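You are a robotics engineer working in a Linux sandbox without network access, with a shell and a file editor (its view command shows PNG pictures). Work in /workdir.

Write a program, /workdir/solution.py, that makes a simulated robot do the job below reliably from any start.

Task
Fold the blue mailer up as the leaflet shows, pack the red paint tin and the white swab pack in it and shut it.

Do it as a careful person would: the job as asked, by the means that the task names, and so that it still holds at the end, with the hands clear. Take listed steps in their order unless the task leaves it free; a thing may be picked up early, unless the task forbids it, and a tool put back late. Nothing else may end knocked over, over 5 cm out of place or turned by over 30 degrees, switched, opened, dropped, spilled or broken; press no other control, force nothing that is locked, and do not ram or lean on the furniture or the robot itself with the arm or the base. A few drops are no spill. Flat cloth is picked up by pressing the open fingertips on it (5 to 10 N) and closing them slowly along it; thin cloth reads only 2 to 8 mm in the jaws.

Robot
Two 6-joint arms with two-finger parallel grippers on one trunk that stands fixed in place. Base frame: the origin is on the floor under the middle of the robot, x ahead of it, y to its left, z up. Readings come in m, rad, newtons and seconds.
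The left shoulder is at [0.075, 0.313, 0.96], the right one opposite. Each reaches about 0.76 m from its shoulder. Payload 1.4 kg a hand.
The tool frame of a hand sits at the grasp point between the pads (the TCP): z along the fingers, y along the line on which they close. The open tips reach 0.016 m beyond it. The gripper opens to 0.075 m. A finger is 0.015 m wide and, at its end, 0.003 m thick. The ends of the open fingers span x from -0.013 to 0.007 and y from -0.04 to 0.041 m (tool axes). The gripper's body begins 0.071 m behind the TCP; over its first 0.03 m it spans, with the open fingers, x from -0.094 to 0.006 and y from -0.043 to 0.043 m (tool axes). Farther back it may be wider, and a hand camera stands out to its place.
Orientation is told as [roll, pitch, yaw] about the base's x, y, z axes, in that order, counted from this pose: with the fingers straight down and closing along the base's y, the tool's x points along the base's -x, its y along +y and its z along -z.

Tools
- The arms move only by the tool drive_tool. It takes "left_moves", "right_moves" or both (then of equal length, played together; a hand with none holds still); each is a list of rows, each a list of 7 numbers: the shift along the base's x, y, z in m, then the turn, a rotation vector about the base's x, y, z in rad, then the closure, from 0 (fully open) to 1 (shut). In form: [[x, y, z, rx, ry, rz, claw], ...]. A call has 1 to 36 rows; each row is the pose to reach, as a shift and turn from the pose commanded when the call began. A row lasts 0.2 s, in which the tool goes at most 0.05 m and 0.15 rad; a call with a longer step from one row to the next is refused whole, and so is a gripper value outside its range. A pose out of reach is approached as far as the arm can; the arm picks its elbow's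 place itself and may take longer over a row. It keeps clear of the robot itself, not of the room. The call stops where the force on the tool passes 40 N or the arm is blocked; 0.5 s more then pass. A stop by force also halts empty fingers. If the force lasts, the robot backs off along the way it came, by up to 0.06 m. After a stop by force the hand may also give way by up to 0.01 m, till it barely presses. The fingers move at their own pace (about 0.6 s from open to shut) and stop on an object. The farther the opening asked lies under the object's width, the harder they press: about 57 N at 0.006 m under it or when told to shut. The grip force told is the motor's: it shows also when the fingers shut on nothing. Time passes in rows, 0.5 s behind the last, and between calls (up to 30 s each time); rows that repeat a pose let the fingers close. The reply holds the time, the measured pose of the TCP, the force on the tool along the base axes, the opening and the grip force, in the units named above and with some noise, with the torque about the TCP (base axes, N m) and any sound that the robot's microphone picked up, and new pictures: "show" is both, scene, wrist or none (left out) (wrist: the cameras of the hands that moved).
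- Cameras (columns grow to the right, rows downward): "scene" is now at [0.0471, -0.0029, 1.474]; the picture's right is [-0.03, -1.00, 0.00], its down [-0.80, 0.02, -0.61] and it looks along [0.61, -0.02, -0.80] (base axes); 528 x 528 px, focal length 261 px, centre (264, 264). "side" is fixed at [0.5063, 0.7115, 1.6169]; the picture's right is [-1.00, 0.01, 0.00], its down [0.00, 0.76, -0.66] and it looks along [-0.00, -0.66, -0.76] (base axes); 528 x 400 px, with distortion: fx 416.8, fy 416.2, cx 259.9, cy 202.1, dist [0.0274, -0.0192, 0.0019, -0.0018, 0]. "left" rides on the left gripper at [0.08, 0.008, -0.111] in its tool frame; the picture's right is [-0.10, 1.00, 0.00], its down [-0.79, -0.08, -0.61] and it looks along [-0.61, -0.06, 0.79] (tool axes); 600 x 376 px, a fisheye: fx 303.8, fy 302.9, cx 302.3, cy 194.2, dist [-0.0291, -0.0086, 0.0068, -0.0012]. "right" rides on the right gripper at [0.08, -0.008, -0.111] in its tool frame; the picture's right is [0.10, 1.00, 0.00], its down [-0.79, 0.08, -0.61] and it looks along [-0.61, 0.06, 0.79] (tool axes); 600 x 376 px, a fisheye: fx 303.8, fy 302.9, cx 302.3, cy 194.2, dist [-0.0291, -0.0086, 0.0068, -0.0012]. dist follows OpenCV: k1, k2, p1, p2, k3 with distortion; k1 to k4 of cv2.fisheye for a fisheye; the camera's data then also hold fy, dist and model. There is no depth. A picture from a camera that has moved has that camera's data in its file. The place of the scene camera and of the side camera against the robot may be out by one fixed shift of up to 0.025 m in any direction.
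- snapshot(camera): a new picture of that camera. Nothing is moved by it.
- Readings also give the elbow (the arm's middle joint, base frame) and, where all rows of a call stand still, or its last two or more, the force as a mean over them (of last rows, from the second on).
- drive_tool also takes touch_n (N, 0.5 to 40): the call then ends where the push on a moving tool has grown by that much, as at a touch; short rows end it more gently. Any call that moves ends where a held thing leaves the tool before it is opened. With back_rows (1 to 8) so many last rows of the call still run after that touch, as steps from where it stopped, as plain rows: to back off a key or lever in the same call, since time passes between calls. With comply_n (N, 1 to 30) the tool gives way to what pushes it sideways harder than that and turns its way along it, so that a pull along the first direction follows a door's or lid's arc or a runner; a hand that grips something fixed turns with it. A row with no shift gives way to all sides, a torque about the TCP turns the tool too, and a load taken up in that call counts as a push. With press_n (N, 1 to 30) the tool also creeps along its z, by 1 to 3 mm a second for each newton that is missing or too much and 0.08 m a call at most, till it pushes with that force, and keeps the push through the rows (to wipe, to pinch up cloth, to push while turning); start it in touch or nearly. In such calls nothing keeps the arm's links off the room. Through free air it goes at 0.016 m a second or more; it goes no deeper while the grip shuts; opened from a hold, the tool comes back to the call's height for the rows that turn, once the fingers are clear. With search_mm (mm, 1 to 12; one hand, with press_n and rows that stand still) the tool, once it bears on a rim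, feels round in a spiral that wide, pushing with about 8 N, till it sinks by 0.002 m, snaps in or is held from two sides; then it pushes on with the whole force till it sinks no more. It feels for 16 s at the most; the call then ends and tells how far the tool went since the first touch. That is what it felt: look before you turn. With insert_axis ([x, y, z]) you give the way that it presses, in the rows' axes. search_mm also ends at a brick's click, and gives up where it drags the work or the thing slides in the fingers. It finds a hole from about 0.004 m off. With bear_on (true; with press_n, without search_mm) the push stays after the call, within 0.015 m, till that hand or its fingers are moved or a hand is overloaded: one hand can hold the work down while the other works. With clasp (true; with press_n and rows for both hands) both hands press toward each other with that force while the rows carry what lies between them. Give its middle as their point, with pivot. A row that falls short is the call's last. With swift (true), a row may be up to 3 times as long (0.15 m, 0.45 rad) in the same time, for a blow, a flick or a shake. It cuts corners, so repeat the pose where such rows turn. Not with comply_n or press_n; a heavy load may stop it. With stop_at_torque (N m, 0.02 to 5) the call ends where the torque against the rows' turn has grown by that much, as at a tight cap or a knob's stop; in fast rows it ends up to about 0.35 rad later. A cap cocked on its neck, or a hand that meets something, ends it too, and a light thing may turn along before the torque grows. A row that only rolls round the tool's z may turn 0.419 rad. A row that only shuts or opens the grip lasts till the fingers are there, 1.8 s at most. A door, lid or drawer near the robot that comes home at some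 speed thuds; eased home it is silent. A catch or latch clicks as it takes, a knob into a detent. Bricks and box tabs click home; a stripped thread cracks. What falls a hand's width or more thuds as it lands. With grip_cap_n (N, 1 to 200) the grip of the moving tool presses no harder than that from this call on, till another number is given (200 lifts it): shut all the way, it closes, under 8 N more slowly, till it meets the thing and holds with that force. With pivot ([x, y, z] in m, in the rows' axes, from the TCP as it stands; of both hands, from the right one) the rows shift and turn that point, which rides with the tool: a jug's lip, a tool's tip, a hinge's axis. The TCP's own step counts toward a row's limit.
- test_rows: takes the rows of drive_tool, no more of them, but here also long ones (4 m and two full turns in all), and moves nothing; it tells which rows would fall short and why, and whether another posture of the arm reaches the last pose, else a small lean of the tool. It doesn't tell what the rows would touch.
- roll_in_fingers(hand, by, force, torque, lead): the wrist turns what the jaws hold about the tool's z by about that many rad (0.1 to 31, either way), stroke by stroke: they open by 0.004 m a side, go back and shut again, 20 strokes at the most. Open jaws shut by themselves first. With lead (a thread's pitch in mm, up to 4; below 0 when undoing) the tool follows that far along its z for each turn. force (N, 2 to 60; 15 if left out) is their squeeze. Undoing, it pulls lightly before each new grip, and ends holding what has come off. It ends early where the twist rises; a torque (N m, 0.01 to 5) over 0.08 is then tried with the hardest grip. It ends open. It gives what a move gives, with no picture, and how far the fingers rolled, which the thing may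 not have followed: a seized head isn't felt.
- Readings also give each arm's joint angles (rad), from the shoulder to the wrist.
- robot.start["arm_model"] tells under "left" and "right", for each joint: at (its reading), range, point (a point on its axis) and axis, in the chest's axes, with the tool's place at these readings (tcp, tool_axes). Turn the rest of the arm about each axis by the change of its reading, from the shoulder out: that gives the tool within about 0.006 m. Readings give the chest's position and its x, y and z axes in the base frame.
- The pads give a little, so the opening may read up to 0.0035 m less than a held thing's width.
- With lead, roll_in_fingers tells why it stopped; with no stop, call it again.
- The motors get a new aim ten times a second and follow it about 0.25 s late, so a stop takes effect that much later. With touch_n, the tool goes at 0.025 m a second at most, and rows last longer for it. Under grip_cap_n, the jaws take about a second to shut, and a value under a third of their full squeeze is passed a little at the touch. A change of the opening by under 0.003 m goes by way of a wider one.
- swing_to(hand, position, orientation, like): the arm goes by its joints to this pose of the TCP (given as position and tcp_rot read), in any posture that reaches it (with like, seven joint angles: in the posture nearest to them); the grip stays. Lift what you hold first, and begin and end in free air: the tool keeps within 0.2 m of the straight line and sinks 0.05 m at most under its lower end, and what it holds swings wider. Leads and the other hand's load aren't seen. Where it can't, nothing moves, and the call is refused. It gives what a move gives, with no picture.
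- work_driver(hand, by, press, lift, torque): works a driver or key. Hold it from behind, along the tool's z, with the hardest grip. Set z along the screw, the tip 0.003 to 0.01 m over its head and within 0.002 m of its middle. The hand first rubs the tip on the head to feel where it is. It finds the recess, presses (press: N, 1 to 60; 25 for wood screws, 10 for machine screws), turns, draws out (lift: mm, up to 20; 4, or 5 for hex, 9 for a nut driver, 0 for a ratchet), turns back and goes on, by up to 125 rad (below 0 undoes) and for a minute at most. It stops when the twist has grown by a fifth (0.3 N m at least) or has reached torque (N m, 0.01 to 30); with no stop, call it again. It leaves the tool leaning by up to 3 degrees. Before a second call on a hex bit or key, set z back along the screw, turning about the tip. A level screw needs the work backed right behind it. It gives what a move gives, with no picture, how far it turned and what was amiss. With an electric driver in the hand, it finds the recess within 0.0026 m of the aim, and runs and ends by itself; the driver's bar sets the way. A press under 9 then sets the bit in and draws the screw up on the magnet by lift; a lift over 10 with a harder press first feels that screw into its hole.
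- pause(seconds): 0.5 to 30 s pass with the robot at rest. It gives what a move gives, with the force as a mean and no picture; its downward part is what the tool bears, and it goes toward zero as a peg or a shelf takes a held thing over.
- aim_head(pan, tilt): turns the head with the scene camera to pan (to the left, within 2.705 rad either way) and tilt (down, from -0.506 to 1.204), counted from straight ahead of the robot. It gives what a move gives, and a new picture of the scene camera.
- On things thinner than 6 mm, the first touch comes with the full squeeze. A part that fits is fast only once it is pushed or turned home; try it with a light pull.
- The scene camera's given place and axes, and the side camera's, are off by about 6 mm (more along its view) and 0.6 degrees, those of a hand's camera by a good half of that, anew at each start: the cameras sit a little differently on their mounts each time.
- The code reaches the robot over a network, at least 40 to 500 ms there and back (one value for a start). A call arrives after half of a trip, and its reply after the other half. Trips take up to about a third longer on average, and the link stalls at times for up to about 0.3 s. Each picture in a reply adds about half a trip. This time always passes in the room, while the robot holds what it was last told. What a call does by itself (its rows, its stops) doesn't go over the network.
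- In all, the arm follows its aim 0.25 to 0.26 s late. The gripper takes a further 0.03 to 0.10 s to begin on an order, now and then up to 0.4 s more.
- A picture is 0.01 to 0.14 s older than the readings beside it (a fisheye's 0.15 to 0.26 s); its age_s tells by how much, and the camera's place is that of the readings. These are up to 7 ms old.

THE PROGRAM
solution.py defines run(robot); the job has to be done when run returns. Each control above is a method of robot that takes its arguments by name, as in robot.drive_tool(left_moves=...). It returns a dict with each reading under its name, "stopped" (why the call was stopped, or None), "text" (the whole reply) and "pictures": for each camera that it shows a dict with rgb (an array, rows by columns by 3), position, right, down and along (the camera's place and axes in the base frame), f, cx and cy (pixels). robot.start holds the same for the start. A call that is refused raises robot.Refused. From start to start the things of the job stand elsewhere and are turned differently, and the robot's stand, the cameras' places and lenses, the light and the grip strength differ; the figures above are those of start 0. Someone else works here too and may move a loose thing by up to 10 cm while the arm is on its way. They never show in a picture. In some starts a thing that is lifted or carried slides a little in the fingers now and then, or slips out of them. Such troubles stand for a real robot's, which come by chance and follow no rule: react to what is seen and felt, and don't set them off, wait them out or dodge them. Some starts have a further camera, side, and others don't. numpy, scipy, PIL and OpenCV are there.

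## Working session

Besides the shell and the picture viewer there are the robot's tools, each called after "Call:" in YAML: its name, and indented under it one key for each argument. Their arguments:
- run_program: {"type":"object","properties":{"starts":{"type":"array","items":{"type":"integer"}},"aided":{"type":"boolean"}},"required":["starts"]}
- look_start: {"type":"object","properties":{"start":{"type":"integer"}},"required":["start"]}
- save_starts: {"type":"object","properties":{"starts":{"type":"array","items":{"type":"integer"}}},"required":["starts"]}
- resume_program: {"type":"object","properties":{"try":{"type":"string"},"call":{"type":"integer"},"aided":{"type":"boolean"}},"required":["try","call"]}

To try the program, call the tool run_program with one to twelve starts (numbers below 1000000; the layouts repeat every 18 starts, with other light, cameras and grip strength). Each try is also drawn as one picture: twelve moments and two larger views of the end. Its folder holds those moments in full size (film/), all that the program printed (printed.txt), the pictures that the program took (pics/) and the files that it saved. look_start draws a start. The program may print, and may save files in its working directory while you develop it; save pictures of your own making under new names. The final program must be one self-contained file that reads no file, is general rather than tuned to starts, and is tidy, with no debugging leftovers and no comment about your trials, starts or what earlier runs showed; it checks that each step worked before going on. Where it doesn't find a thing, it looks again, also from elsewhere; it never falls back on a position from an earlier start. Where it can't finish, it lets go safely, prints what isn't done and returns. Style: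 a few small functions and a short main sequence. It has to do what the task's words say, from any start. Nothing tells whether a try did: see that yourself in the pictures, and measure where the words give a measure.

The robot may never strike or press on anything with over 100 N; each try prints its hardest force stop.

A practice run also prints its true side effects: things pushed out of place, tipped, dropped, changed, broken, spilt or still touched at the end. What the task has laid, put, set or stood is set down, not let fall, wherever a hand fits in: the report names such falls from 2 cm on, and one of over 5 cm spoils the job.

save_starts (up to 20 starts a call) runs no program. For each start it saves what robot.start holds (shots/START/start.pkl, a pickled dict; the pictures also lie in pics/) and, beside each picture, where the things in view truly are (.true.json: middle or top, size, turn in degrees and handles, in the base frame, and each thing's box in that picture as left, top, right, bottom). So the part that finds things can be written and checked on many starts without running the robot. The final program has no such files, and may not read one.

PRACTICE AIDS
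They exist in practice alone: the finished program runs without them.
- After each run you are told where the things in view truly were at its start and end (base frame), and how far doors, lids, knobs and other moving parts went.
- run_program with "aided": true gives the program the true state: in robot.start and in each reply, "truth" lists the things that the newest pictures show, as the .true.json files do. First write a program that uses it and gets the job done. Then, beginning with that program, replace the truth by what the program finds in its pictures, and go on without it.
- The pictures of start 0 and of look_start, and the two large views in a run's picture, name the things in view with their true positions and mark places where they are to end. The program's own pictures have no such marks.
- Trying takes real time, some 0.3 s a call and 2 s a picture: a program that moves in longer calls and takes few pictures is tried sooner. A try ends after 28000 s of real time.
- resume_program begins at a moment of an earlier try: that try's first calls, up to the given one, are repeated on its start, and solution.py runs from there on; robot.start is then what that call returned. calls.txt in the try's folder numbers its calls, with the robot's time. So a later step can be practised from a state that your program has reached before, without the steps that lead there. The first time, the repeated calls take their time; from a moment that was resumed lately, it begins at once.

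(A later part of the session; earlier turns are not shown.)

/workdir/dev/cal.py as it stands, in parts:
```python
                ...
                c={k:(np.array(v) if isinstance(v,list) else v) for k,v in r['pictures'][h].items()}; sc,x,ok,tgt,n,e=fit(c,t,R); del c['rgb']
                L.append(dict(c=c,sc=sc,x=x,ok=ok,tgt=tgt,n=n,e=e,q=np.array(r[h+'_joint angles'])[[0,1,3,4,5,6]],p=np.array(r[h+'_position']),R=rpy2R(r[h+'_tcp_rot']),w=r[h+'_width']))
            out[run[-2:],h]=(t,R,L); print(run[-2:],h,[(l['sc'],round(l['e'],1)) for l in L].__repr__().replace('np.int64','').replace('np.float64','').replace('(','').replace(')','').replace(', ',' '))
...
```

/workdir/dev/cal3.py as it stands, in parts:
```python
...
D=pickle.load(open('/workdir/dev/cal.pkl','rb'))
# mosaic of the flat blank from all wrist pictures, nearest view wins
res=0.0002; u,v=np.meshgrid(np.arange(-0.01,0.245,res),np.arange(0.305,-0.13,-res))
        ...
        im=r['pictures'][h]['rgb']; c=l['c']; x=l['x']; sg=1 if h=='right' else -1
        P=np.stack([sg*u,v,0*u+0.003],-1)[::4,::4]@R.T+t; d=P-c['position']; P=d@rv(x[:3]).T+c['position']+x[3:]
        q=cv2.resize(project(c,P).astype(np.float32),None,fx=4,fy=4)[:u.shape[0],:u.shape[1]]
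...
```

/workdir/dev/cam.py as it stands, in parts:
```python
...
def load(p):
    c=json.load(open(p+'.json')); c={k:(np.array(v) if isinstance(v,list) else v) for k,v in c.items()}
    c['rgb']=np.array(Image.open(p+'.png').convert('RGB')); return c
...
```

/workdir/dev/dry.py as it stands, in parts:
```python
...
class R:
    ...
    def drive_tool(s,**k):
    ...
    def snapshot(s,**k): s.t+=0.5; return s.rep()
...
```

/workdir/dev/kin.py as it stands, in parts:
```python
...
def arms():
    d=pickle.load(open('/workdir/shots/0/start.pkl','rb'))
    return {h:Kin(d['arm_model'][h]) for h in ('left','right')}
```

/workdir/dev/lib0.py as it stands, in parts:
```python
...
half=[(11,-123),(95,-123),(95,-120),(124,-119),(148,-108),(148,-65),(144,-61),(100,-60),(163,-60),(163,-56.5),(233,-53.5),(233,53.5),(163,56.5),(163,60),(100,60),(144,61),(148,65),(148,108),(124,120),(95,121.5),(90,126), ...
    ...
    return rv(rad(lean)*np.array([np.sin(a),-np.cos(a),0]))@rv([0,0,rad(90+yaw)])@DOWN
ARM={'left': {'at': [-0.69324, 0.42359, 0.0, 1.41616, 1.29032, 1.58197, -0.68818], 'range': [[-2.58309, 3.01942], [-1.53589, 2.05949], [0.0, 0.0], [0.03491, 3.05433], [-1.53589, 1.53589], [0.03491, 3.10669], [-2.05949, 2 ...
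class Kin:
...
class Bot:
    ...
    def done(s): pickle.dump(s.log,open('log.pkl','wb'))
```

View /workdir/pics/a.png

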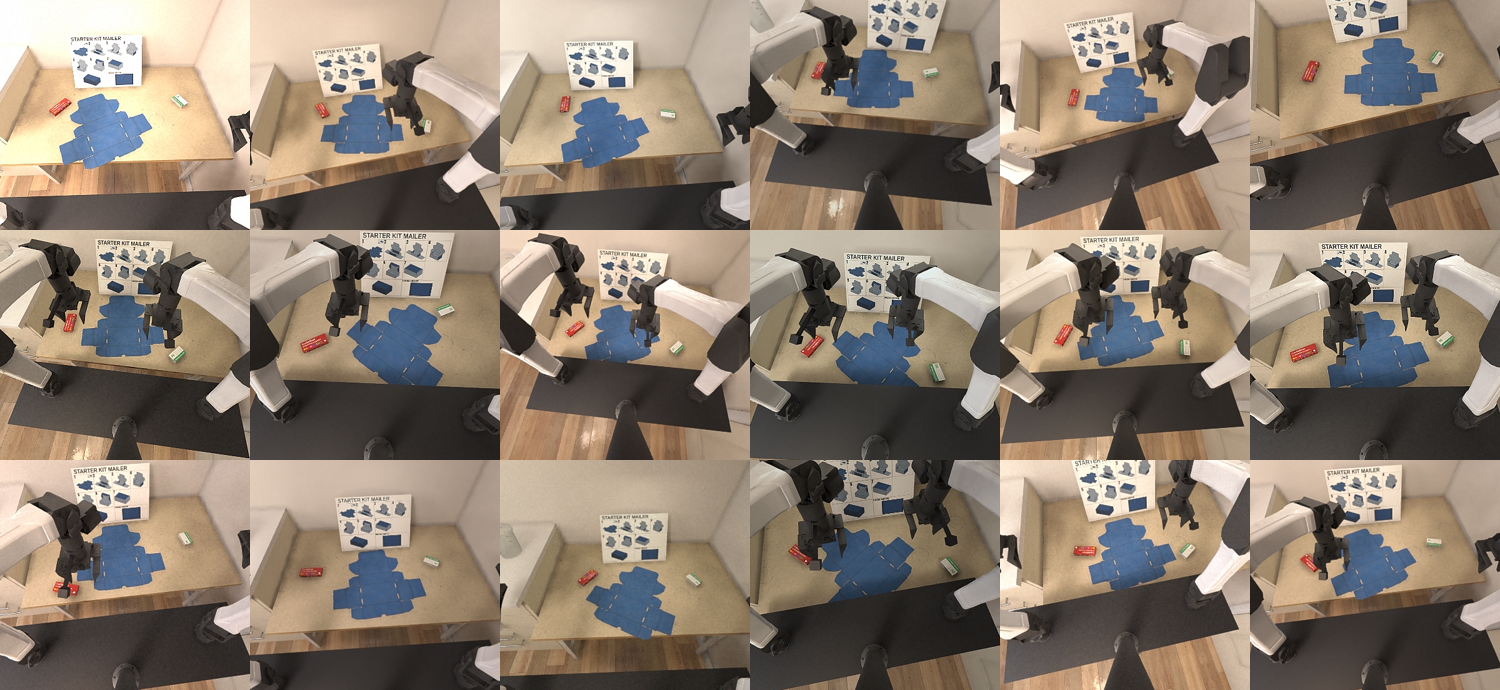

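```bash
cd /workdir; cat > dev/core.py <<'E'
from collections import namedtuple

import cv2
import numpy as np
from scipy.ndimage import map_coordinates
from scipy.spatial.transform import Rotation

HANDS = ('left', 'right')
SIDE = {'left': -1, 'right': 1}
DOWN = np.diag([-1.0, 1.0, -1.0])
UP = np.array([0.0, 0.0, 1.0])
TIP = (0, 0, 16)
OPEN = 75.0


class Trouble(Exception):
    """A step of the job could not be done."""


# ---------------------------------------------------------------- geometry

def cross(a, b):
    a, b = np.asarray(a, float), np.asarray(b, float)
    return a[..., [1, 2, 0]] * b[..., [2, 0, 1]] - a[..., [2, 0, 1]] * b[..., [1, 2, 0]]


def turn(degrees):
    """Rotation matrix of a rotation vector given in degrees."""
    return cv2.Rodrigues(np.radians(np.array(degrees, float)))[0]


def turn_of(matrix):
    return np.degrees(Rotation.from_matrix(matrix).as_rotvec())


def tool(yaw=0, pitch=0, tilt=0):
    """Hand orientation in the mailer's frame. At zero the fingers point down and close along u,
    with the camera in front. pitch swings the fingertips toward +v, tilt toward +u."""
    return turn([0, -tilt, 0]) @ turn([pitch, 0, 0]) @ turn([0, 0, 90 + yaw]) @ DOWN


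# A point of a path: the point `at` of the tool goes to `place` and presses there with `force`.
Way = namedtuple('Way', 'place hand gap force at', defaults=(None, (0, 0, 0), TIP))


# ---------------------------------------------------------------- arms

class Arm:
    """Kinematics of one arm, with a model of its soft, sticky and slightly bent joints."""
    JOINTS = [0, 1, 3, 4, 5, 6]
    STIFFNESS = np.radians([65, 65, 65, 15, 10, 10])        # N m per degree
    FRICTION = np.array([0.22, 0.68, 0.5, 0.45, 0.5, 0.42])  # degrees of lag
    FLEX = np.array([0.08, 0.1, 0.03, 0.3, 0.3, 0.3])        # degrees per N m, not in the readings

    def __init__(self, name, start):
        model, chest = start['arm_model'][name], np.array(start['chest position']) * 1000
        self.name = name
        self.zero = np.degrees(model['at'])[self.JOINTS]
        self.range = np.degrees(model['range'])[self.JOINTS]
        self.points = np.array(model['point'])[self.JOINTS] * 1000 + chest
        self.axes = np.array(model['axis'])[self.JOINTS]
        self.axes /= np.linalg.norm(self.axes, axis=1)[:, None]
        self.tcp = np.array(model['tcp']) * 1000 + chest
        self.frame = Rotation.from_matrix(np.array(model['tool_axes']).T).as_matrix()
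        self.offset = np.zeros(6)
        self.gap = min(OPEN, start[name + '_width'] * 1000)
        self.read(start)
        self.relax()

    def read(self, reply):
        self.reading = np.degrees(reply[self.name + '_joint angles'])[self.JOINTS]
        self.read_pose = (np.array(reply[self.name + '_position']) * 1000,
                          Rotation.from_euler('xyz', reply[self.name + '_tcp_rot']).as_matrix() @ DOWN)
        self.width = reply[self.name + '_width'] * 1000

    def relax(self):
        """The robot has set its aim to where the hand stands."""
        self.aim, self.goal = self.read_pose, self.reading
        self.slack, self.force, self.at = np.zeros(6), np.zeros(3), np.array(TIP, float)

    def forward(self, q):
        rot, shift, points, axes = np.eye(3), np.zeros(3), [], []
        for axis, point, angle in zip(self.axes, self.points, q - self.zero):
            points.append(rot @ point + shift)
            axes.append(rot @ axis)
            step = turn(axis * angle)
            shift, rot = shift + rot @ (point - step @ point), rot @ step
        return rot @ self.tcp + shift, rot @ self.frame, np.array(points), np.array(axes)

    def inverse(self, place, hand, q):
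        """Joint angles for a pose of the TCP, and by how much it is missed."""
        for _ in range(40):
            p, rot, points, axes = self.forward(q)
            miss = np.r_[place - p, 200 * np.radians(turn_of(hand @ rot.T))]
            if np.linalg.norm(miss) < 0.02:
                break
            jac = np.vstack([cross(axes, p - points).T, 200 * axes.T])
            step = np.degrees(np.linalg.solve(jac.T @ jac + 10 * np.eye(6), jac.T @ miss))
            q = np.clip(q + step * min(1, 20 / np.abs(step).max()), self.range[:, 0] + 2, self.range[:, 1] - 2)
        return q, np.linalg.norm(miss)

    def torques(self, q, force, at):
        """Joint torques that the arm's weight brings and that a force at the tool needs."""
        p, rot, points, axes = self.forward(q)
        weight = np.zeros(6)
        for mass, centre, n in ((1.0, points[1:3].mean(0), 2), (1.0, points[2:4].mean(0), 3), (0.35, points[3], 3),
                                (0.35, points[4:].mean(0), 4), (0.8, p + rot @ [-30, 0, -90], 6)):
            weight[:n] -= 9.81 * mass * cross(axes[:n], centre - points[:n])[:, 2]
        return weight / 1000, cross(axes, p + rot @ at - points) @ force / 1000

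    def bent(self, q):
        """True joint angles, but for the fixed offsets."""
        weight, push = self.torques(q, self.force, self.at)
        return q + self.FLEX * (weight - push)

    def pose(self, q=None):
        """True pose of the TCP."""
        return self.forward(self.bent(self.reading if q is None else q) + self.offset)[:2]

    def step(self, place, hand, force, at):
        """Next aim that brings the tool's point `at` truly to `place`, pressing with `force`."""
        q, miss = self.inverse(place - hand @ at, hand, self.bent(self.goal) + self.offset)
        weight, push = self.torques(q, force, at)
        goal = q - self.offset - self.FLEX * (weight - push)
        self.slack = np.clip(self.slack + (goal - self.goal) / 0.15, -1, 1)
        self.goal, self.force, self.at = goal, force, at
        aim = goal + push / self.STIFFNESS + self.FRICTION * self.slack
        return self.forward(np.clip(aim, self.range[:, 0] + 0.5, self.range[:, 1] - 0.5))[:2], miss


# ---------------------------------------------------------------- the mailer

def panels():
    """name: (parent, outward direction, distance of the crease, outline), as the blank lies flat."""
    def both(half):
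        return half + [(-u, v) for u, v in half[::-1]]

    table = {
        'base': (None, None, 0, both([(98, -59), (98, 59)])),
        'front': ('base', (0, -1), 59, both([(95, -59), (95, -123), (10.5, -123), (7.5, -115.5), (0.1, -112.5)])),
        'back': ('base', (0, 1), 59, both([(95, 59), (95, 124)])),
        'lid': ('back', (0, 1), 124, both([(87, 124), (87, 239)])),
        'tuck': ('lid', (0, 1), 239, both([(82, 239), (82, 280), (77, 291), (66, 296)]))}
    ear = [(95, 62.5), (145, 62.5), (148, 65.5), (148, 108), (124, 119.5), (95, 120.5)]
    wing = [(87, 125), (105, 131.5), (118, 143), (130, 158), (142, 177), (142, 215), (87, 231)]
    for hand, s in SIDE.items():
        for name, parent, crease, outline in (
                ('front ear', 'front', 95, [(u, -v) for u, v in ear]),
                ('back ear', 'back', 95, ear),
                ('wing', 'lid', 87, wing),
                ('outer', 'base', 98, [(98, -60), (163.3, -60), (163.3, 60), (98, 60)]),
                ('top', hand + ' outer', 163.3, [(163.3, -56.5), (170, -56.5), (170, 56.5), (163.3, 56.5)]),
                ('inner', hand + ' top', 170, [(170, -56.5), (233, -53.5), (233, 53.5), (170, 56.5)])):
            table[f'{hand} {name}'] = (parent, (s, 0), crease, [(s * u, v) for u, v in outline])
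    return table


def outline_points(outline, spacing=5):
    """Points along an outline, the outward normal at each, and which of them are corners."""
    corners = np.array(outline, float)
    sense = np.sign(cv2.contourArea(corners.astype(np.float32), True))
    points, normals, is_corner = [], [], []
    for a, b in zip(corners, np.roll(corners, -1, 0)):
        length = np.linalg.norm(b - a)
        count = max(1, round(length / spacing))
        for k in range(count):
            points.append([*(a + (b - a) * k / count), 0])
            normals.append([sense * (b - a)[1] / length, -sense * (b - a)[0] / length, 0])
            is_corner.append(k == 0)
    return np.array(points), np.array(normals), np.array(is_corner)


PANELS = panels()
CREASES = [name for name in PANELS if name != 'base']
OUTLINES = [outline_points(panel[3]) for panel in PANELS.values()]
CORNER = np.concatenate([outline[2] for outline in OUTLINES])
CUTS = np.cumsum([len(outline[0]) for outline in OUTLINES])[:-1]


def panel_frames(angles):
    """For each panel, the rotation and shift from the flat blank to the folded mailer."""
    frames = {'base': (np.eye(3), 1.5 * UP)}
    for name in CREASES:
        parent, (du, dv), crease, _ = PANELS[name]
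        angle = angles.get(name, 0)
        rot, shift = frames[parent]
        fold, pivot = turn([dv * angle, -du * angle, 0]), crease * np.array([du, dv, 0])
        frames[name] = rot @ fold, shift + rot @ (pivot - fold @ pivot)
    return frames


# ---------------------------------------------------------------- pictures

class Picture:
    """A camera picture, sorted into the mailer's blue, bright background and the rest."""

    def __init__(self, name, data, arm=None):
        self.name, self.data, self.arm = name, data, arm
        self.place = np.array(data['position']) * 1000
        self.axes = np.array([data['right'], data['down'], data['along']], float)
        rgb = data['rgb'].astype(np.float32)
        self.chroma = np.maximum(rgb[..., 2] - rgb[..., 0], 0)
        tint, light = (rgb[..., 2] - rgb[..., 0]) / (rgb.sum(2) + 30), rgb.sum(2)
        self.clear = np.ones(light.shape, np.uint8)
        if arm:
            self.joints = arm.bent(arm.reading)
            self.read_pose, self.model_pose = arm.read_pose, arm.forward(arm.reading)[:2]
            self.hide_fingers()
        self.blue = ((tint > 0.09) * self.clear).astype(np.float32)
        self.ground = ((tint < 0.01) * (light > 0.4 * np.percentile(light, 80)) * self.clear).astype(np.float32)
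        self.vote = (self.blue - self.ground)[::2, ::2]

    def hide_fingers(self):
        place, hand = self.read_pose
        sections = ((16, -9, 3), (-12, -30, 9), (-37, -55, 20), (-55, -94, 28), (-80, -94, 28))
        parts = [[(x, s * (self.arm.width / 2 + y), z) for z, back, thick in sections for x in (6, back)
                  for y in (0, thick)] for s in (-1, 1)]
        parts.append([(x, y, z) for x in (10, -94) for y in np.linspace(-58, 58, 7) for z in (-66, -105)])
        for part in parts:
            pixels = self.project(np.array(part) @ hand.T + place, self.place, self.axes)
            cv2.fillConvexPoly(self.clear, cv2.convexHull(pixels.astype(np.int32)), 0)
        self.clear = cv2.erode(self.clear, np.ones((21, 21), np.uint8))

    def camera(self, errors):
        """True place and axes of the camera, given the errors of its mount and of its arm's joints."""
        if not self.arm:
            return self.place + errors[3:6], self.axes @ turn(errors[:3]).T
        (p0, r0), (p1, r1) = self.model_pose, self.arm.forward(self.joints + errors[6:12])[:2]
        place, hand = self.read_pose
        swing = r1 @ r0.T
        return (place + p1 - p0 + swing @ (self.place - place + hand @ errors[3:6]),
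                self.axes @ (swing @ turn(hand @ errors[:3])).T)

    def project(self, points, place, axes):
        data = self.data
        x, y, z = np.moveaxis((points - place) @ axes.T, -1, 0)
        if data.get('model') == 'fisheye':
            radius = np.hypot(x, y) + 1e-9
            angle = np.arctan2(radius, z)
            scale = angle * np.polyval([*data['dist'][::-1], 1], np.minimum(angle, 1.3) ** 2) / radius
        else:
            scale = 1 / np.maximum(z, 1)
        return np.stack([data['cx'] + data['f'] * x * scale, data['cy'] + data.get('fy', data['f']) * y * scale], -1)

    def cover(self, pixels, scale=1.0):
        """Mask of the mailer's panels, whose outline points lie at these pixels."""
        mask = np.zeros(np.ceil(np.array(self.blue.shape) * scale).astype(int), np.uint8)
        for outline in np.split(np.clip(pixels * scale * 8, -3e4, 3e4).astype(np.int32), CUTS):
            cv2.fillPoly(mask, [outline], 1, shift=3)
        return mask

    def find_edges(self, pixels, normals, reach):
        """Along each normal, the distance to where blue gives way to background, and whether it does."""
        span = np.arange(-reach.max() - 4, reach.max() + 4, 0.5)
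        where = pixels[:, None] + span[:, None] * normals[:, None]
        chroma, blue, ground = (map_coordinates(layer, [where[..., 1], where[..., 0]], order=1)
                                for layer in (self.chroma, self.blue, self.ground))
        fall = (chroma[:, 6:-10] - chroma[:, 10:-6]) * (blue[:, 3:-13] > 0.5)
        fall *= (np.maximum(ground[:, 13:-3], ground[:, 16:]) > 0.5) * (np.abs(span[8:-8]) <= reach[:, None])
        best = (fall / (1 + (span[8:-8] / reach[:, None]) ** 2)).argmax(1)
        return span[8:-8][best], fall.max(1) > 5


class Belief:
    """Kalman estimate of the arms' and cameras' errors, the mailer's pose and its crease angles."""
    CAMERA = {'left': np.arange(12), 'right': np.arange(12, 24), 'scene': np.arange(24, 30)}
    SHAKE, POSE, ANGLES = np.arange(30, 36), np.arange(36, 40), np.arange(40, 40 + len(CREASES))

    def __init__(self):
        hand = [0.3] * 3 + [3, 3, 5] + [1.5, 1.5, 1.5, 3, 3, 3]
        spread = hand * 2 + [0.7] * 3 + [14] * 3 + [0] * 6 + [0, 0, 20, 0] + [0.05] * len(CREASES)
        self.mean, self.cov = np.zeros(len(spread)), np.diag(np.square(spread))
        self.mean[self.POSE] = 400, 0, 740, -90
        self.random = np.random.default_rng(0)

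    def angles(self, x=None):
        return dict(zip(CREASES, (self.mean if x is None else x)[self.ANGLES]))

    def frame(self, x=None):
        """Origin and axes of the mailer: u to its right, v toward its lid, w up."""
        pose = (self.mean if x is None else x)[self.POSE]
        return pose[:3], turn([0, 0, pose[3]])

    def reset(self, index, value, spread):
        self.cov[index, :] = self.cov[:, index] = 0
        self.mean[index], self.cov[index, index] = value, np.square(spread)

    def expect(self, crease, angle, spread):
        self.reset(self.ANGLES[CREASES.index(crease)], angle, spread)

    def loosen(self, shift, yaw):
        index = self.POSE[[0, 1, 3]]
        self.cov[index, index] += np.square([shift, shift, yaw])

    def camera(self, picture, x=None):
        x = self.mean if x is None else x
        errors = x[self.CAMERA[picture.name]]
        if picture.arm:
            errors = errors + np.r_[np.zeros(6), x[self.SHAKE]]
        return picture.camera(errors)

    def pixels(self, picture, x, outward=0):
        """Where the outlines of the panels' visible faces lie in a picture."""
        place, axes = self.camera(picture, x)
        origin, frame = self.frame(x)
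        eye, points = (place - origin) @ frame, []
        for (rot, shift), (flat, normals, _) in zip(panel_frames(self.angles(x)).values(), OUTLINES):
            face = 1.5 * np.clip((eye - shift) @ rot[:, 2] / 1.5, -1, 1)
            points.append((flat + outward * normals + face * UP) @ rot.T + shift)
        return picture.project(np.concatenate(points) @ frame.T + origin, place, axes)

    def overlap(self, picture, x):
        return float(picture.vote[picture.cover(self.pixels(picture, x), 0.5) > 0].sum())

    def search(self, pictures, root, rounds=7, count=70):
        """Rough fit: the state, in units of its spread, at which the panels best cover the blue."""
        centre, width, best = np.zeros(len(root)), 1.0, (-np.inf, None)
        for _ in range(rounds):
            tries = centre + width * self.random.standard_normal((count, len(root)))
            tries[0] = centre
            scores = np.array([sum(self.overlap(p, self.mean + root @ z) for p in pictures) for z in tries])
            order = np.argsort(-scores)
            best = max(best, (scores[order[0]], tries[order[0]]), key=lambda pair: pair[0])
            centre, width = (tries[order[:5]].mean(0) + best[1]) / 2, width * 0.65
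        return best[1]

    def edge_terms(self, picture, x, root, reach):
        """Misfit of the mailer's outline in a picture (pixels) and its derivative by the state."""
        pixels = self.pixels(picture, x)
        along = np.concatenate([np.roll(p, -1, 0) - p for p in np.split(pixels, CUTS)])
        normals = along[:, ::-1] * [1, -1] / (np.linalg.norm(along, axis=1)[:, None] + 1e-9)
        normals *= np.where(((self.pixels(picture, x, 1) - pixels) * normals).sum(1) < 0, -1, 1)[:, None]
        free = 1 - picture.cover(pixels).astype(np.float32)
        use = ~CORNER & (np.linalg.norm(along, axis=1) > 0.5)
        for distance in (2.5, 5):
            use &= map_coordinates(free, (pixels + distance * normals).T[::-1], order=0) > 0
        jac = np.zeros((use.sum(), len(x)))
        if not use.any():
            return np.zeros(0), jac
        for i in np.r_[self.CAMERA[picture.name], self.SHAKE, self.POSE, self.ANGLES]:
            moved = self.pixels(picture, x + 0.01 * np.eye(len(x))[i])
            jac[:, i] = ((moved - pixels) * normals)[use].sum(1) / 0.01
        jac = jac @ root
        reach = np.minimum(reach, 3 + 3 * np.linalg.norm(jac, axis=1))
        misfit, found = picture.find_edges(pixels[use], normals[use], reach)
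        return misfit[found], jac[found]

    def update(self, pictures, rough=False):
        """Fit the state to pictures. Returns how many outline points of each agree with it."""
        self.reset(self.SHAKE, 0, 0.15)
        values, vectors = np.linalg.eigh(self.cov)
        root = vectors * np.sqrt(np.maximum(values, 0))
        z = self.search(pictures, root) if rough else np.zeros(len(root))
        for reach in (18, 12, 8, 5, 3, 3):
            terms = [self.edge_terms(picture, self.mean + root @ z, root, reach) for picture in pictures]
            misfit, jac = (np.concatenate(part) for part in zip(*terms))
            step = np.zeros(len(z))
            for _ in range(5):
                weight = 0.3 / (1 + ((misfit - jac @ step) / max(0.8, reach / 5)) ** 2) / max(1, reach / 5) ** 2
                normal = jac.T @ (jac * weight[:, None]) + np.eye(len(z))
                step = np.linalg.solve(normal, jac.T @ (weight * misfit) - z)
            z = z + step
        self.mean, self.cov = self.mean + root @ z, root @ np.linalg.solve(normal, root.T)
        return [int((np.abs(misfit) < 1.5).sum()) for misfit, _ in terms]


# ---------------------------------------------------------------- the robot

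class Worker:
    """Moves both hands in the mailer's frame and keeps the belief up to date."""

    def __init__(self, robot):
        self.robot = robot
        self.arms = {name: Arm(name, robot.start) for name in HANDS}
        self.belief = Belief()

    def tip(self, name, at=TIP):
        """Where a point of a hand truly is, in the mailer's frame."""
        (place, hand), (origin, frame) = self.arms[name].pose(), self.belief.frame()
        return (place + hand @ at - origin) @ frame

    def here(self, name, at=None):
        """The last path point of a hand."""
        arm, (origin, frame) = self.arms[name], self.belief.frame()
        place, hand = arm.pose(arm.goal)
        at = arm.at if at is None else np.array(at, float)
        return Way((place + hand @ at - origin) @ frame, frame.T @ hand, arm.gap, arm.force @ frame, at)

    def leg(self, ends, speed):
        """Aims, row by row, for the hands to go straight to these path points together."""
        origin, frame = self.belief.frame()
        starts = {name: self.here(name, end.at) for name, end in ends.items()}
        swings = {name: turn_of(end.hand @ starts[name].hand.T) for name, end in ends.items()}
        count = int(np.ceil(max(max(np.linalg.norm(end.place - starts[name].place) / speed,
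                                    np.linalg.norm(swings[name]) / min(6.5, speed * 0.6),
                                    np.linalg.norm(end.force - starts[name].force) / 4, 0.1)
                                for name, end in ends.items())))
        rows = []
        for share in np.arange(1, count + 1) / count:
            row = {}
            for name, end in ends.items():
                arm, start = self.arms[name], starts[name]
                place = start.place + share * (end.place - start.place)
                force = start.force + share * (end.force - start.force)
                aim, miss = arm.step(origin + frame @ place, frame @ turn(share * swings[name]) @ start.hand,
                                     frame @ force, start.at)
                self.note_miss(name, miss)
                if end.gap is not None:
                    arm.gap = start.gap + share * (end.gap - start.gap)
                row[name] = (*aim, arm.gap)
            rows.append(row)
        return rows

    def note_miss(self, name, miss):
        pass

    def move(self, speed=30, hold=0, **paths):
        """Drive the hands along paths, point by point together; speed is in mm a row."""
        options = {key: paths.pop(key) for key in list(paths) if key not in HANDS}
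        rows = []
        for i in range(max(map(len, paths.values()))):
            rows += self.leg({name: path[i] for name, path in paths.items() if i < len(path)},
                             speed[min(i, len(speed) - 1)] if np.ndim(speed) else speed)
        last, fine = {name: (*self.arms[name].aim, self.arms[name].gap) for name in paths}, []
        for row in rows + [{}] * hold:
            row = {**last, **row}
            swings = {name: turn_of(row[name][1] @ last[name][1].T) for name in row}
            count = int(1 + max(max(np.linalg.norm(row[name][0] - last[name][0]) / 48,
                                    np.linalg.norm(swings[name]) / 8.4) for name in row))
            for share in np.arange(1, count + 1) / count:
                fine.append({name: (last[name][0] + share * (row[name][0] - last[name][0]),
                                    turn(share * swings[name]) @ last[name][1], row[name][2]) for name in row})
            last = row
        return all(self.send(fine[i:i + 36], options) for i in range(0, len(fine), 36))

    def send(self, rows, options):
        moves = {}
        for name in rows[0]:
            place, hand = self.arms[name].aim
            moves[name + '_moves'] = [[*map(float, (row[name][0] - place) / 1000),
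                                       *map(float, np.radians(turn_of(row[name][1] @ hand.T))),
                                       float(np.clip(1 - row[name][2] / OPEN, 0, 1))] for row in rows]
            self.arms[name].aim = rows[-1][name][:2]
        reply = self.reply = self.robot.drive_tool(**moves, **options)
        short = [name for name in HANDS if reply['stopped'] or f'{name} hand out of reach' in reply['text']]
        for name, arm in self.arms.items():
            arm.read(reply)
            if name in short:
                arm.relax()
        return not short

    def picture(self, name):
        return Picture(name, self.robot.snapshot(camera=name)['pictures'][name], self.arms.get(name))

    def look(self, *cameras, rough=False):
        """Fit the belief to new pictures; returns how many outline points agree in each."""
        support = self.belief.update([self.picture(name) for name in cameras], rough)
        for name, arm in self.arms.items():
            arm.offset = self.belief.mean[Belief.CAMERA[name][6:]]
        return support
E
python3 - <<'E'
import pickle
s=pickle.load(open('/workdir/shots/3/start.pkl','rb')); print(list(s)); print(s['pictures']['left'].keys(), s['pictures']['scene'].keys())
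E
cat > dev/t1.py <<'E'
# offline test of Belief on runs/018
import sys,pickle,time; exec(open('/workdir/dev/core.py').read()); np.set_printoptions(precision=1,suppress=True,linewidth=200)
for k,n,true in (('10',10,(344,-4,-76)),('12',12,(438,-28,-88)),('28',10,(344,-4,-76))):
    st=pickle.load(open(f'/workdir/shots/{n}/start.pkl','rb')); log=pickle.load(open(f'/workdir/runs/018_start{k}/log.pkl','rb'))
    arms={h:Arm(h,st) for h in HANDS}; B=Belief(); B.reset(B.POSE[[0,1,3]],np.array(true)+[10,-10,1],[15,15,1.5]); hist=[]
    for i,(r,_) in enumerate(log):
        t=time.time(); sup=[]
        for h in HANDS:
            arms[h].read(r); sup+=B.update([Picture(h,r['pictures'][h],arms[h])],rough=i<2)
        hist.append(B.mean.copy())
        if i<3 or i==21: print(k,i,sup,B.mean[:12],B.mean[12:24],B.mean[B.POSE],'%.1fs'%(time.time()-t))
    def tips(x):
        o,f=B.frame(x); out=[]
        for r,_ in log:
            for h in HANDS:
                a=arms[h]; a.read(r); a.offset=x[B.CAMERA[h][6:]]; p,R=a.pose(); out.append((p+R@TIP-o)@f)
        return np.array(out)
    ref=tips(hist[-1]); print([ (i+1,np.sqrt(((tips(hist[i])-ref)**2).mean(0))) for i in (0,1,2,3,5,9)])
E
python3 dev/t1.py
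```

```text
['stopped', 'text', 'time', 'left_position', 'left_tcp_rot', 'left_contact_force', 'left_ft_torque', 'left_width', 'left_finger_force', 'left_joint angles', 'left_elbow', 'right_position', 'right_tcp_rot', 'right_contact_force', 'right_ft_torque', 'right_width', 'right_finger_force', 'right_joint angles', 'right_elbow', 'chest position', 'chest axes', 'head pan, tilt', 'pictures', 'arm_model']
dict_keys(['position', 'right', 'down', 'along', 'f', 'cx', 'cy', 'fy', 'dist', 'model', 'age_s', 'rgb']) dict_keys(['position', 'right', 'down', 'along', 'f', 'cx', 'cy', 'age_s', 'rgb'])
10 0 [123, 138] [-0.   0.1 -0.  -2.7  1.   1.7 -1.5  1.1 -1.8  1.6  2.8 -0.4] [ 0.1 -0.  -0.1  0.3  3.   0.4  2.3 -1.6 -0.  -6.   0.1  0.7] [357.5   5.6 741.3 -72.4] 2.0s
10 1 [144, 180] [-0.1 -0.   0.  -2.9 -0.5  3.9 -2.7  0.8 -1.7  1.7  2.2 -2.1] [ 0.2 -0.  -0.  -1.1  2.4 -0.2  2.6 -1.6  0.3 -6.5  0.2  1.8] [358.3  10.7 740.5 -73.2] 1.9s
10 2 [173, 132] [-0.  -0.2 -0.  -3.8  1.1  3.8 -2.4  0.6 -0.8  1.7  2.5 -1.3] [ 0.3 -0.1 -0.  -0.9  2.8  1.   3.1 -1.5  0.4 -6.5  0.2  1.7] [355.6  12.5 737.7 -72.8] 0.6s
10 21 [152, 176] [ 0.2 -0.2 -0.  -3.3  1.1  5.2 -3.2 -0.6  0.7  1.3  2.5 -1.3] [ 0.1 -0.2 -0.1 -1.8  3.4  3.   3.8 -1.3 -0.1 -6.5  0.1  1.6] [352.9  18.4 737.1 -72. ] 0.4s
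[(1, array([2.5, 2.2, 3.1])), (2, array([2.1, 1.3, 2.5])), (3, array([1.4, 1.2, 1.6])), (4, array([1.1, 0.8, 1.5])), (6, array([0.6, 0.8, 1.6])), (10, array([0.3, 0.3, 1.1]))]
12 0 [120, 139] [-0.   0.   0.   0.3 -0.1 -0.6  0.6 -0.6 -0.2 -0.2  1.3 -2.2] [-0.   0.  -0.  -0.1 -0.4  1.3 -0.2  0.2 -0.2  0.3 -0.9 -1.8] [440.  -34.3 730.5 -87.4] 1.8s
12 1 [204, 177] [ 0.  -0.1  0.1  1.4 -2.1 -1.9  0.2 -1.1  0.6  0.5  1.2 -3.2] [ 0.   0.  -0.1 -1.9  3.2 -2.6 -0.4 -0.2 -0.4  0.9 -1.2 -1.7] [435.5 -30.7 734.1 -87.7] 1.7s
12 2 [151, 147] [ 0.1 -0.1  0.1  1.9 -1.6 -4.   0.6 -1.4  0.4  0.9  1.3 -3.2] [-0.  -0.  -0.1 -2.1  4.3 -4.1 -0.6 -0.9 -0.2  1.4 -1.1 -1.7] [434.  -31.6 738.2 -87.9] 0.5s
12 21 [150, 228] [ 0.1 -0.2  0.1  2.4 -1.1 -7.1  0.7 -1.6  0.1  1.6  1.2 -3.6] [-0.1 -0.2 -0.1 -2.6  5.3 -4.7 -0.3 -1.5 -0.2  2.  -1.  -1.4] [431.9 -28.7 742.7 -88.1] 0.4s
[(1, array([4.8, 4.7, 6.3])), (2, array([3.6, 1.7, 3.1])), (3, array([2.2, 0.8, 2. ])), (4, array([2.4, 1.1, 2.3])), (6, array([1.4, 0.9, 1.6])), (10, array([0.6, 0.5, 0.9]))]
28 0 [120, 139] [-0.   0.1 -0.  -1.8  1.   0.6 -1.3  0.5 -1.2  1.7  2.8 -1. ] [ 0.1 -0.  -0.1  0.6  2.2  0.3  1.3 -1.5 -0.2 -5.7 -0.1 -0.2] [362.2   3.2 734.2 -73.1] 1.4s
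28 1 [146, 179] [-0.1  0.1  0.   1.1 -0.1 -1.4 -2.5  0.2 -0.9  1.4  2.1 -2.8] [ 0.1 -0.  -0.   0.4  2.8 -3.2  2.1 -1.5 -0.2 -5.9  0.2  1.5] [359.3  11.  736.9 -73.8] 1.2s
28 2 [172, 136] [-0.1 -0.1  0.   1.3  0.4 -4.2 -2.3  0.7 -1.1  1.6  2.4 -1.9] [ 0.2 -0.1 -0.   2.9  0.7 -4.6  2.6 -1.4  0.1 -6.2  0.2  1.3] [358.1  10.3 736.2 -73.3] 0.4s
28 21 [170, 175] [ 0.  -0.   0.   4.  -0.  -6.3 -3.2 -0.6  0.7  1.2  2.6 -1.4] [-0.2 -0.1  0.   3.   0.1 -4.5  3.8 -1.3 -0.1 -6.4  0.   1.3] [352.7  18.  736.9 -72. ] 0.6s
[(1, array([3.4, 5.7, 4.1])), (2, array([2.9, 4.2, 2.1])), (3, array([1.8, 3. , 1. ])), (4, array([0.7, 1.8, 2.6])), (6, array([0.4, 0.8, 1.9])), (10, array([0.4, 0.2, 0.7]))]
```

```bash
cd /workdir; python3 - <<'E'
import pickle; exec(open('/workdir/dev/core.py').read()); np.set_printoptions(precision=2,suppress=True,linewidth=200)
for k,n in (('10',10),('12',12)):
    st=pickle.load(open(f'/workdir/shots/{n}/start.pkl','rb')); log=pickle.load(open(f'/workdir/runs/018_start{k}/log.pkl','rb'))
    print(st['chest position'],st['chest axes'])
    for h in HANDS:
        a=Arm(h,st); print(a.axes[0],a.points[0],a.zero)
        for r,_ in log[:3]:
            a.read(r); print('  ',a.forward(a.reading)[0]-a.read_pose[0], turn_of(a.forward(a.reading)[1]@a.read_pose[1].T))
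E
```

```text
[-0.0, 0.0002, 0.9598] [[1.0, 0.0, 0.0], [0.0, 1.0, 0.0], [0.0, 0.0, 1.0]]
[ 0.  0. -1.] [ 60.  300.2 918.9] [41.81 12.28 85.32 81.86 89.43 41.61]
   [-0.19  0.33 -0.29] [-0.02  0.    0.02]
   [-0.04  0.39 -0.39] [0.03 0.05 0.04]
   [ 0.05 -0.22 -0.12] [-0.    0.03 -0.08]
[0. 0. 1.] [  60.  -299.8  918.9] [17.49 15.39 92.48 72.06 89.48 17.25]
   [-0.1   0.49 -0.12] [0.08 0.07 0.01]
   [ 0.01 -0.25 -0.31] [-0.09  0.09  0.04]
   [-0.43 -0.19 -0.4 ] [-0.07  0.04 -0.01]
[0.0, -0.0, 0.9599] [[1.0, 0.0, 0.0], [0.0, 1.0, 0.0], [0.0, 0.0, 1.0]]
[ 0.  0. -1.] [ 60. 300. 919.] [39.64  7.79 88.74 82.97 89.84 39.38]
   [-0.03 -0.3   0.  ] [-0.05 -0.07 -0.07]
   [ 0.1  -0.1   0.19] [-0.   -0.04 -0.05]
   [ 0.12 -0.22  0.28] [ 0.   -0.03 -0.03]
[0. 0. 1.] [  60. -300.  919.] [-38.86   3.92  92.1   83.47  90.73 -38.74]
   [-0.24 -0.04 -0.44] [-0.1   0.01 -0.09]
   [-0.29  0.46 -0.17] [0.01 0.09 0.02]
   [ 0.35 -0.16  0.01] [ 0.03 -0.04 -0.03]
```

```bash
cd /workdir; cat > dev/cal4.py <<'E'
# batch fit on per-picture poses (cal.pkl): which error model explains them
import pickle; exec(open('/workdir/dev/core.py').read()); np.set_printoptions(precision=2,suppress=True,linewidth=220)
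from scipy.optimize import least_squares
D=pickle.load(open('/workdir/dev/cal.pkl','rb'))
for k,n in (('10',10),('28',10),('12',12)):
    st=pickle.load(open(f'/workdir/shots/{n}/start.pkl','rb')); arms={h:Arm(h,st) for h in HANDS}; obs=[]
    for i,h in enumerate(HANDS):
        t,R,L=D[k,h]
        for l in L:
            c=l['c']; Q=turn(np.degrees(l['x'][:3])).T; pos=(c['position']-Q@l['x'][3:])*1000; a=arms[h]; q=np.degrees(l['q'])
            p0,r0=a.forward(q)[:2]; obs.append((i,a,q,a.torques(q,np.zeros(3),np.zeros(3))[0],l['R'].T@(c['position']-l['p'])*1000,l['R'],pos,Q@l['R']))
    t=t*1000
    def res(x,mode):
        out=[]; G=turn(x[24:27]*mode); 
        for i,a,q,w,m,Rr,pos,Rt in obs:
            e=x[12*i:12*i+12]; p,r=a.forward(q+e[6:]+np.r_[0,x[30:34],0]*w)[:2]
            c=p+r@(m+e[3:6]); r=r@turn(e[:3]); pos2=G@(pos-t)+t+x[27:30]*mode; Rt2=G@Rt
            v=np.array([-80,0,127.]); out+= [(c+r@v-pos2-Rt2@v)/1.0, turn_of(r@Rt2.T)/0.3]
        return np.concatenate(out+[x[:24]/np.tile([.3]*3+[4]*3+[3]*6,2),x[24:27]/5,x[27:30]/30,x[30:]/1])
    for mode in (0,1):
        r=least_squares(res,np.zeros(34),args=(mode,)); x=r.x
        print(k,mode,'rms',r.fun[:264].reshape(-1,6).std(0),'\n   L',x[:12],'\n   R',x[12:24],'\n   box',x[24:30],'flex',x[30:])
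E
python3 dev/cal4.py
```

```text
10 0 rms [3.1  2.87 2.33 1.34 1.69 1.16] 
   L [ 0.13 -0.05 -0.01 -3.45  1.47  9.06  0.64 -1.06 -2.85  3.12  2.44 -1.37] 
   R [ 0.63 -0.55 -0.01  0.86  3.71 -2.6   1.14 -7.55  6.12 -8.36  0.07  2.48] 
   box [-0.  0.  0.  0. -0.  0.] flex [ 0.34  0.13  0.35 -0.38]
10 1 rms [0.76 1.25 0.88 0.58 0.7  0.82] 
   L [ 0.17 -0.23 -0.   -3.84  1.27  4.16 -3.13 -0.05  0.44  1.66  2.37 -1.17] 
   R [-0.09 -0.2  -0.01 -1.5   2.38  2.82  3.82 -1.01 -0.07 -6.38 -0.19  1.76] 
   box [ 0.1   0.82  3.91  4.95 22.69 -4.3 ] flex [0.1  0.06 0.3  0.27]
28 0 rms [3.2  2.97 2.29 1.59 1.59 1.23] 
   L [ 0.02  0.11  0.02  3.99  0.49 -3.49  0.62 -1.03 -2.66  3.1   2.62 -1.5 ] 
   R [  0.42  -0.6   -0.02   5.49   0.22 -10.32   1.22  -7.51   6.28  -8.25   0.14   2.23] 
   box [-0.  0.  0.  0. -0. -0.] flex [ 0.34  0.08  0.25 -0.53]
28 1 rms [0.85 1.09 0.92 0.72 0.52 0.84] 
   L [ 0.07 -0.05  0.01  3.57  0.44 -8.07 -3.14  0.18  0.4   1.78  2.46 -1.23] 
   R [-0.3  -0.23  0.02  2.94 -1.12 -5.03  3.79 -0.71 -0.26 -6.   -0.15  1.35] 
   box [ 0.01  0.96  3.94  5.4  21.99 -4.2 ] flex [0.1  0.01 0.24 0.12]
12 0 rms [0.99 1.46 0.85 0.7  0.8  0.7 ] 
   L [-0.04 -0.16  0.04  2.1  -0.6  -7.84  0.31  0.92 -1.24  1.39  1.09 -3.75] 
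   R [-0.2   0.04 -0.07 -3.57  4.59 -4.38 -0.45  0.8  -1.38  1.66 -1.08 -1.62] 
   box [-0. -0.  0.  0. -0.  0.] flex [-0.03  0.04  0.5  -0.63]
12 1 rms [0.73 1.21 0.78 0.65 0.55 0.67] 
   L [-0.02 -0.29  0.04  3.13 -0.29 -8.34  0.45 -0.26  0.2   1.34  0.93 -3.57] 
   R [-0.13 -0.   -0.07 -3.24  5.02 -4.77 -0.13 -0.32 -0.05  1.64 -1.13 -1.32] 
   box [-0.03  0.5  -0.01 -7.27  1.17 -1.47] flex [ 0.05 -0.    0.38  0.13]
```

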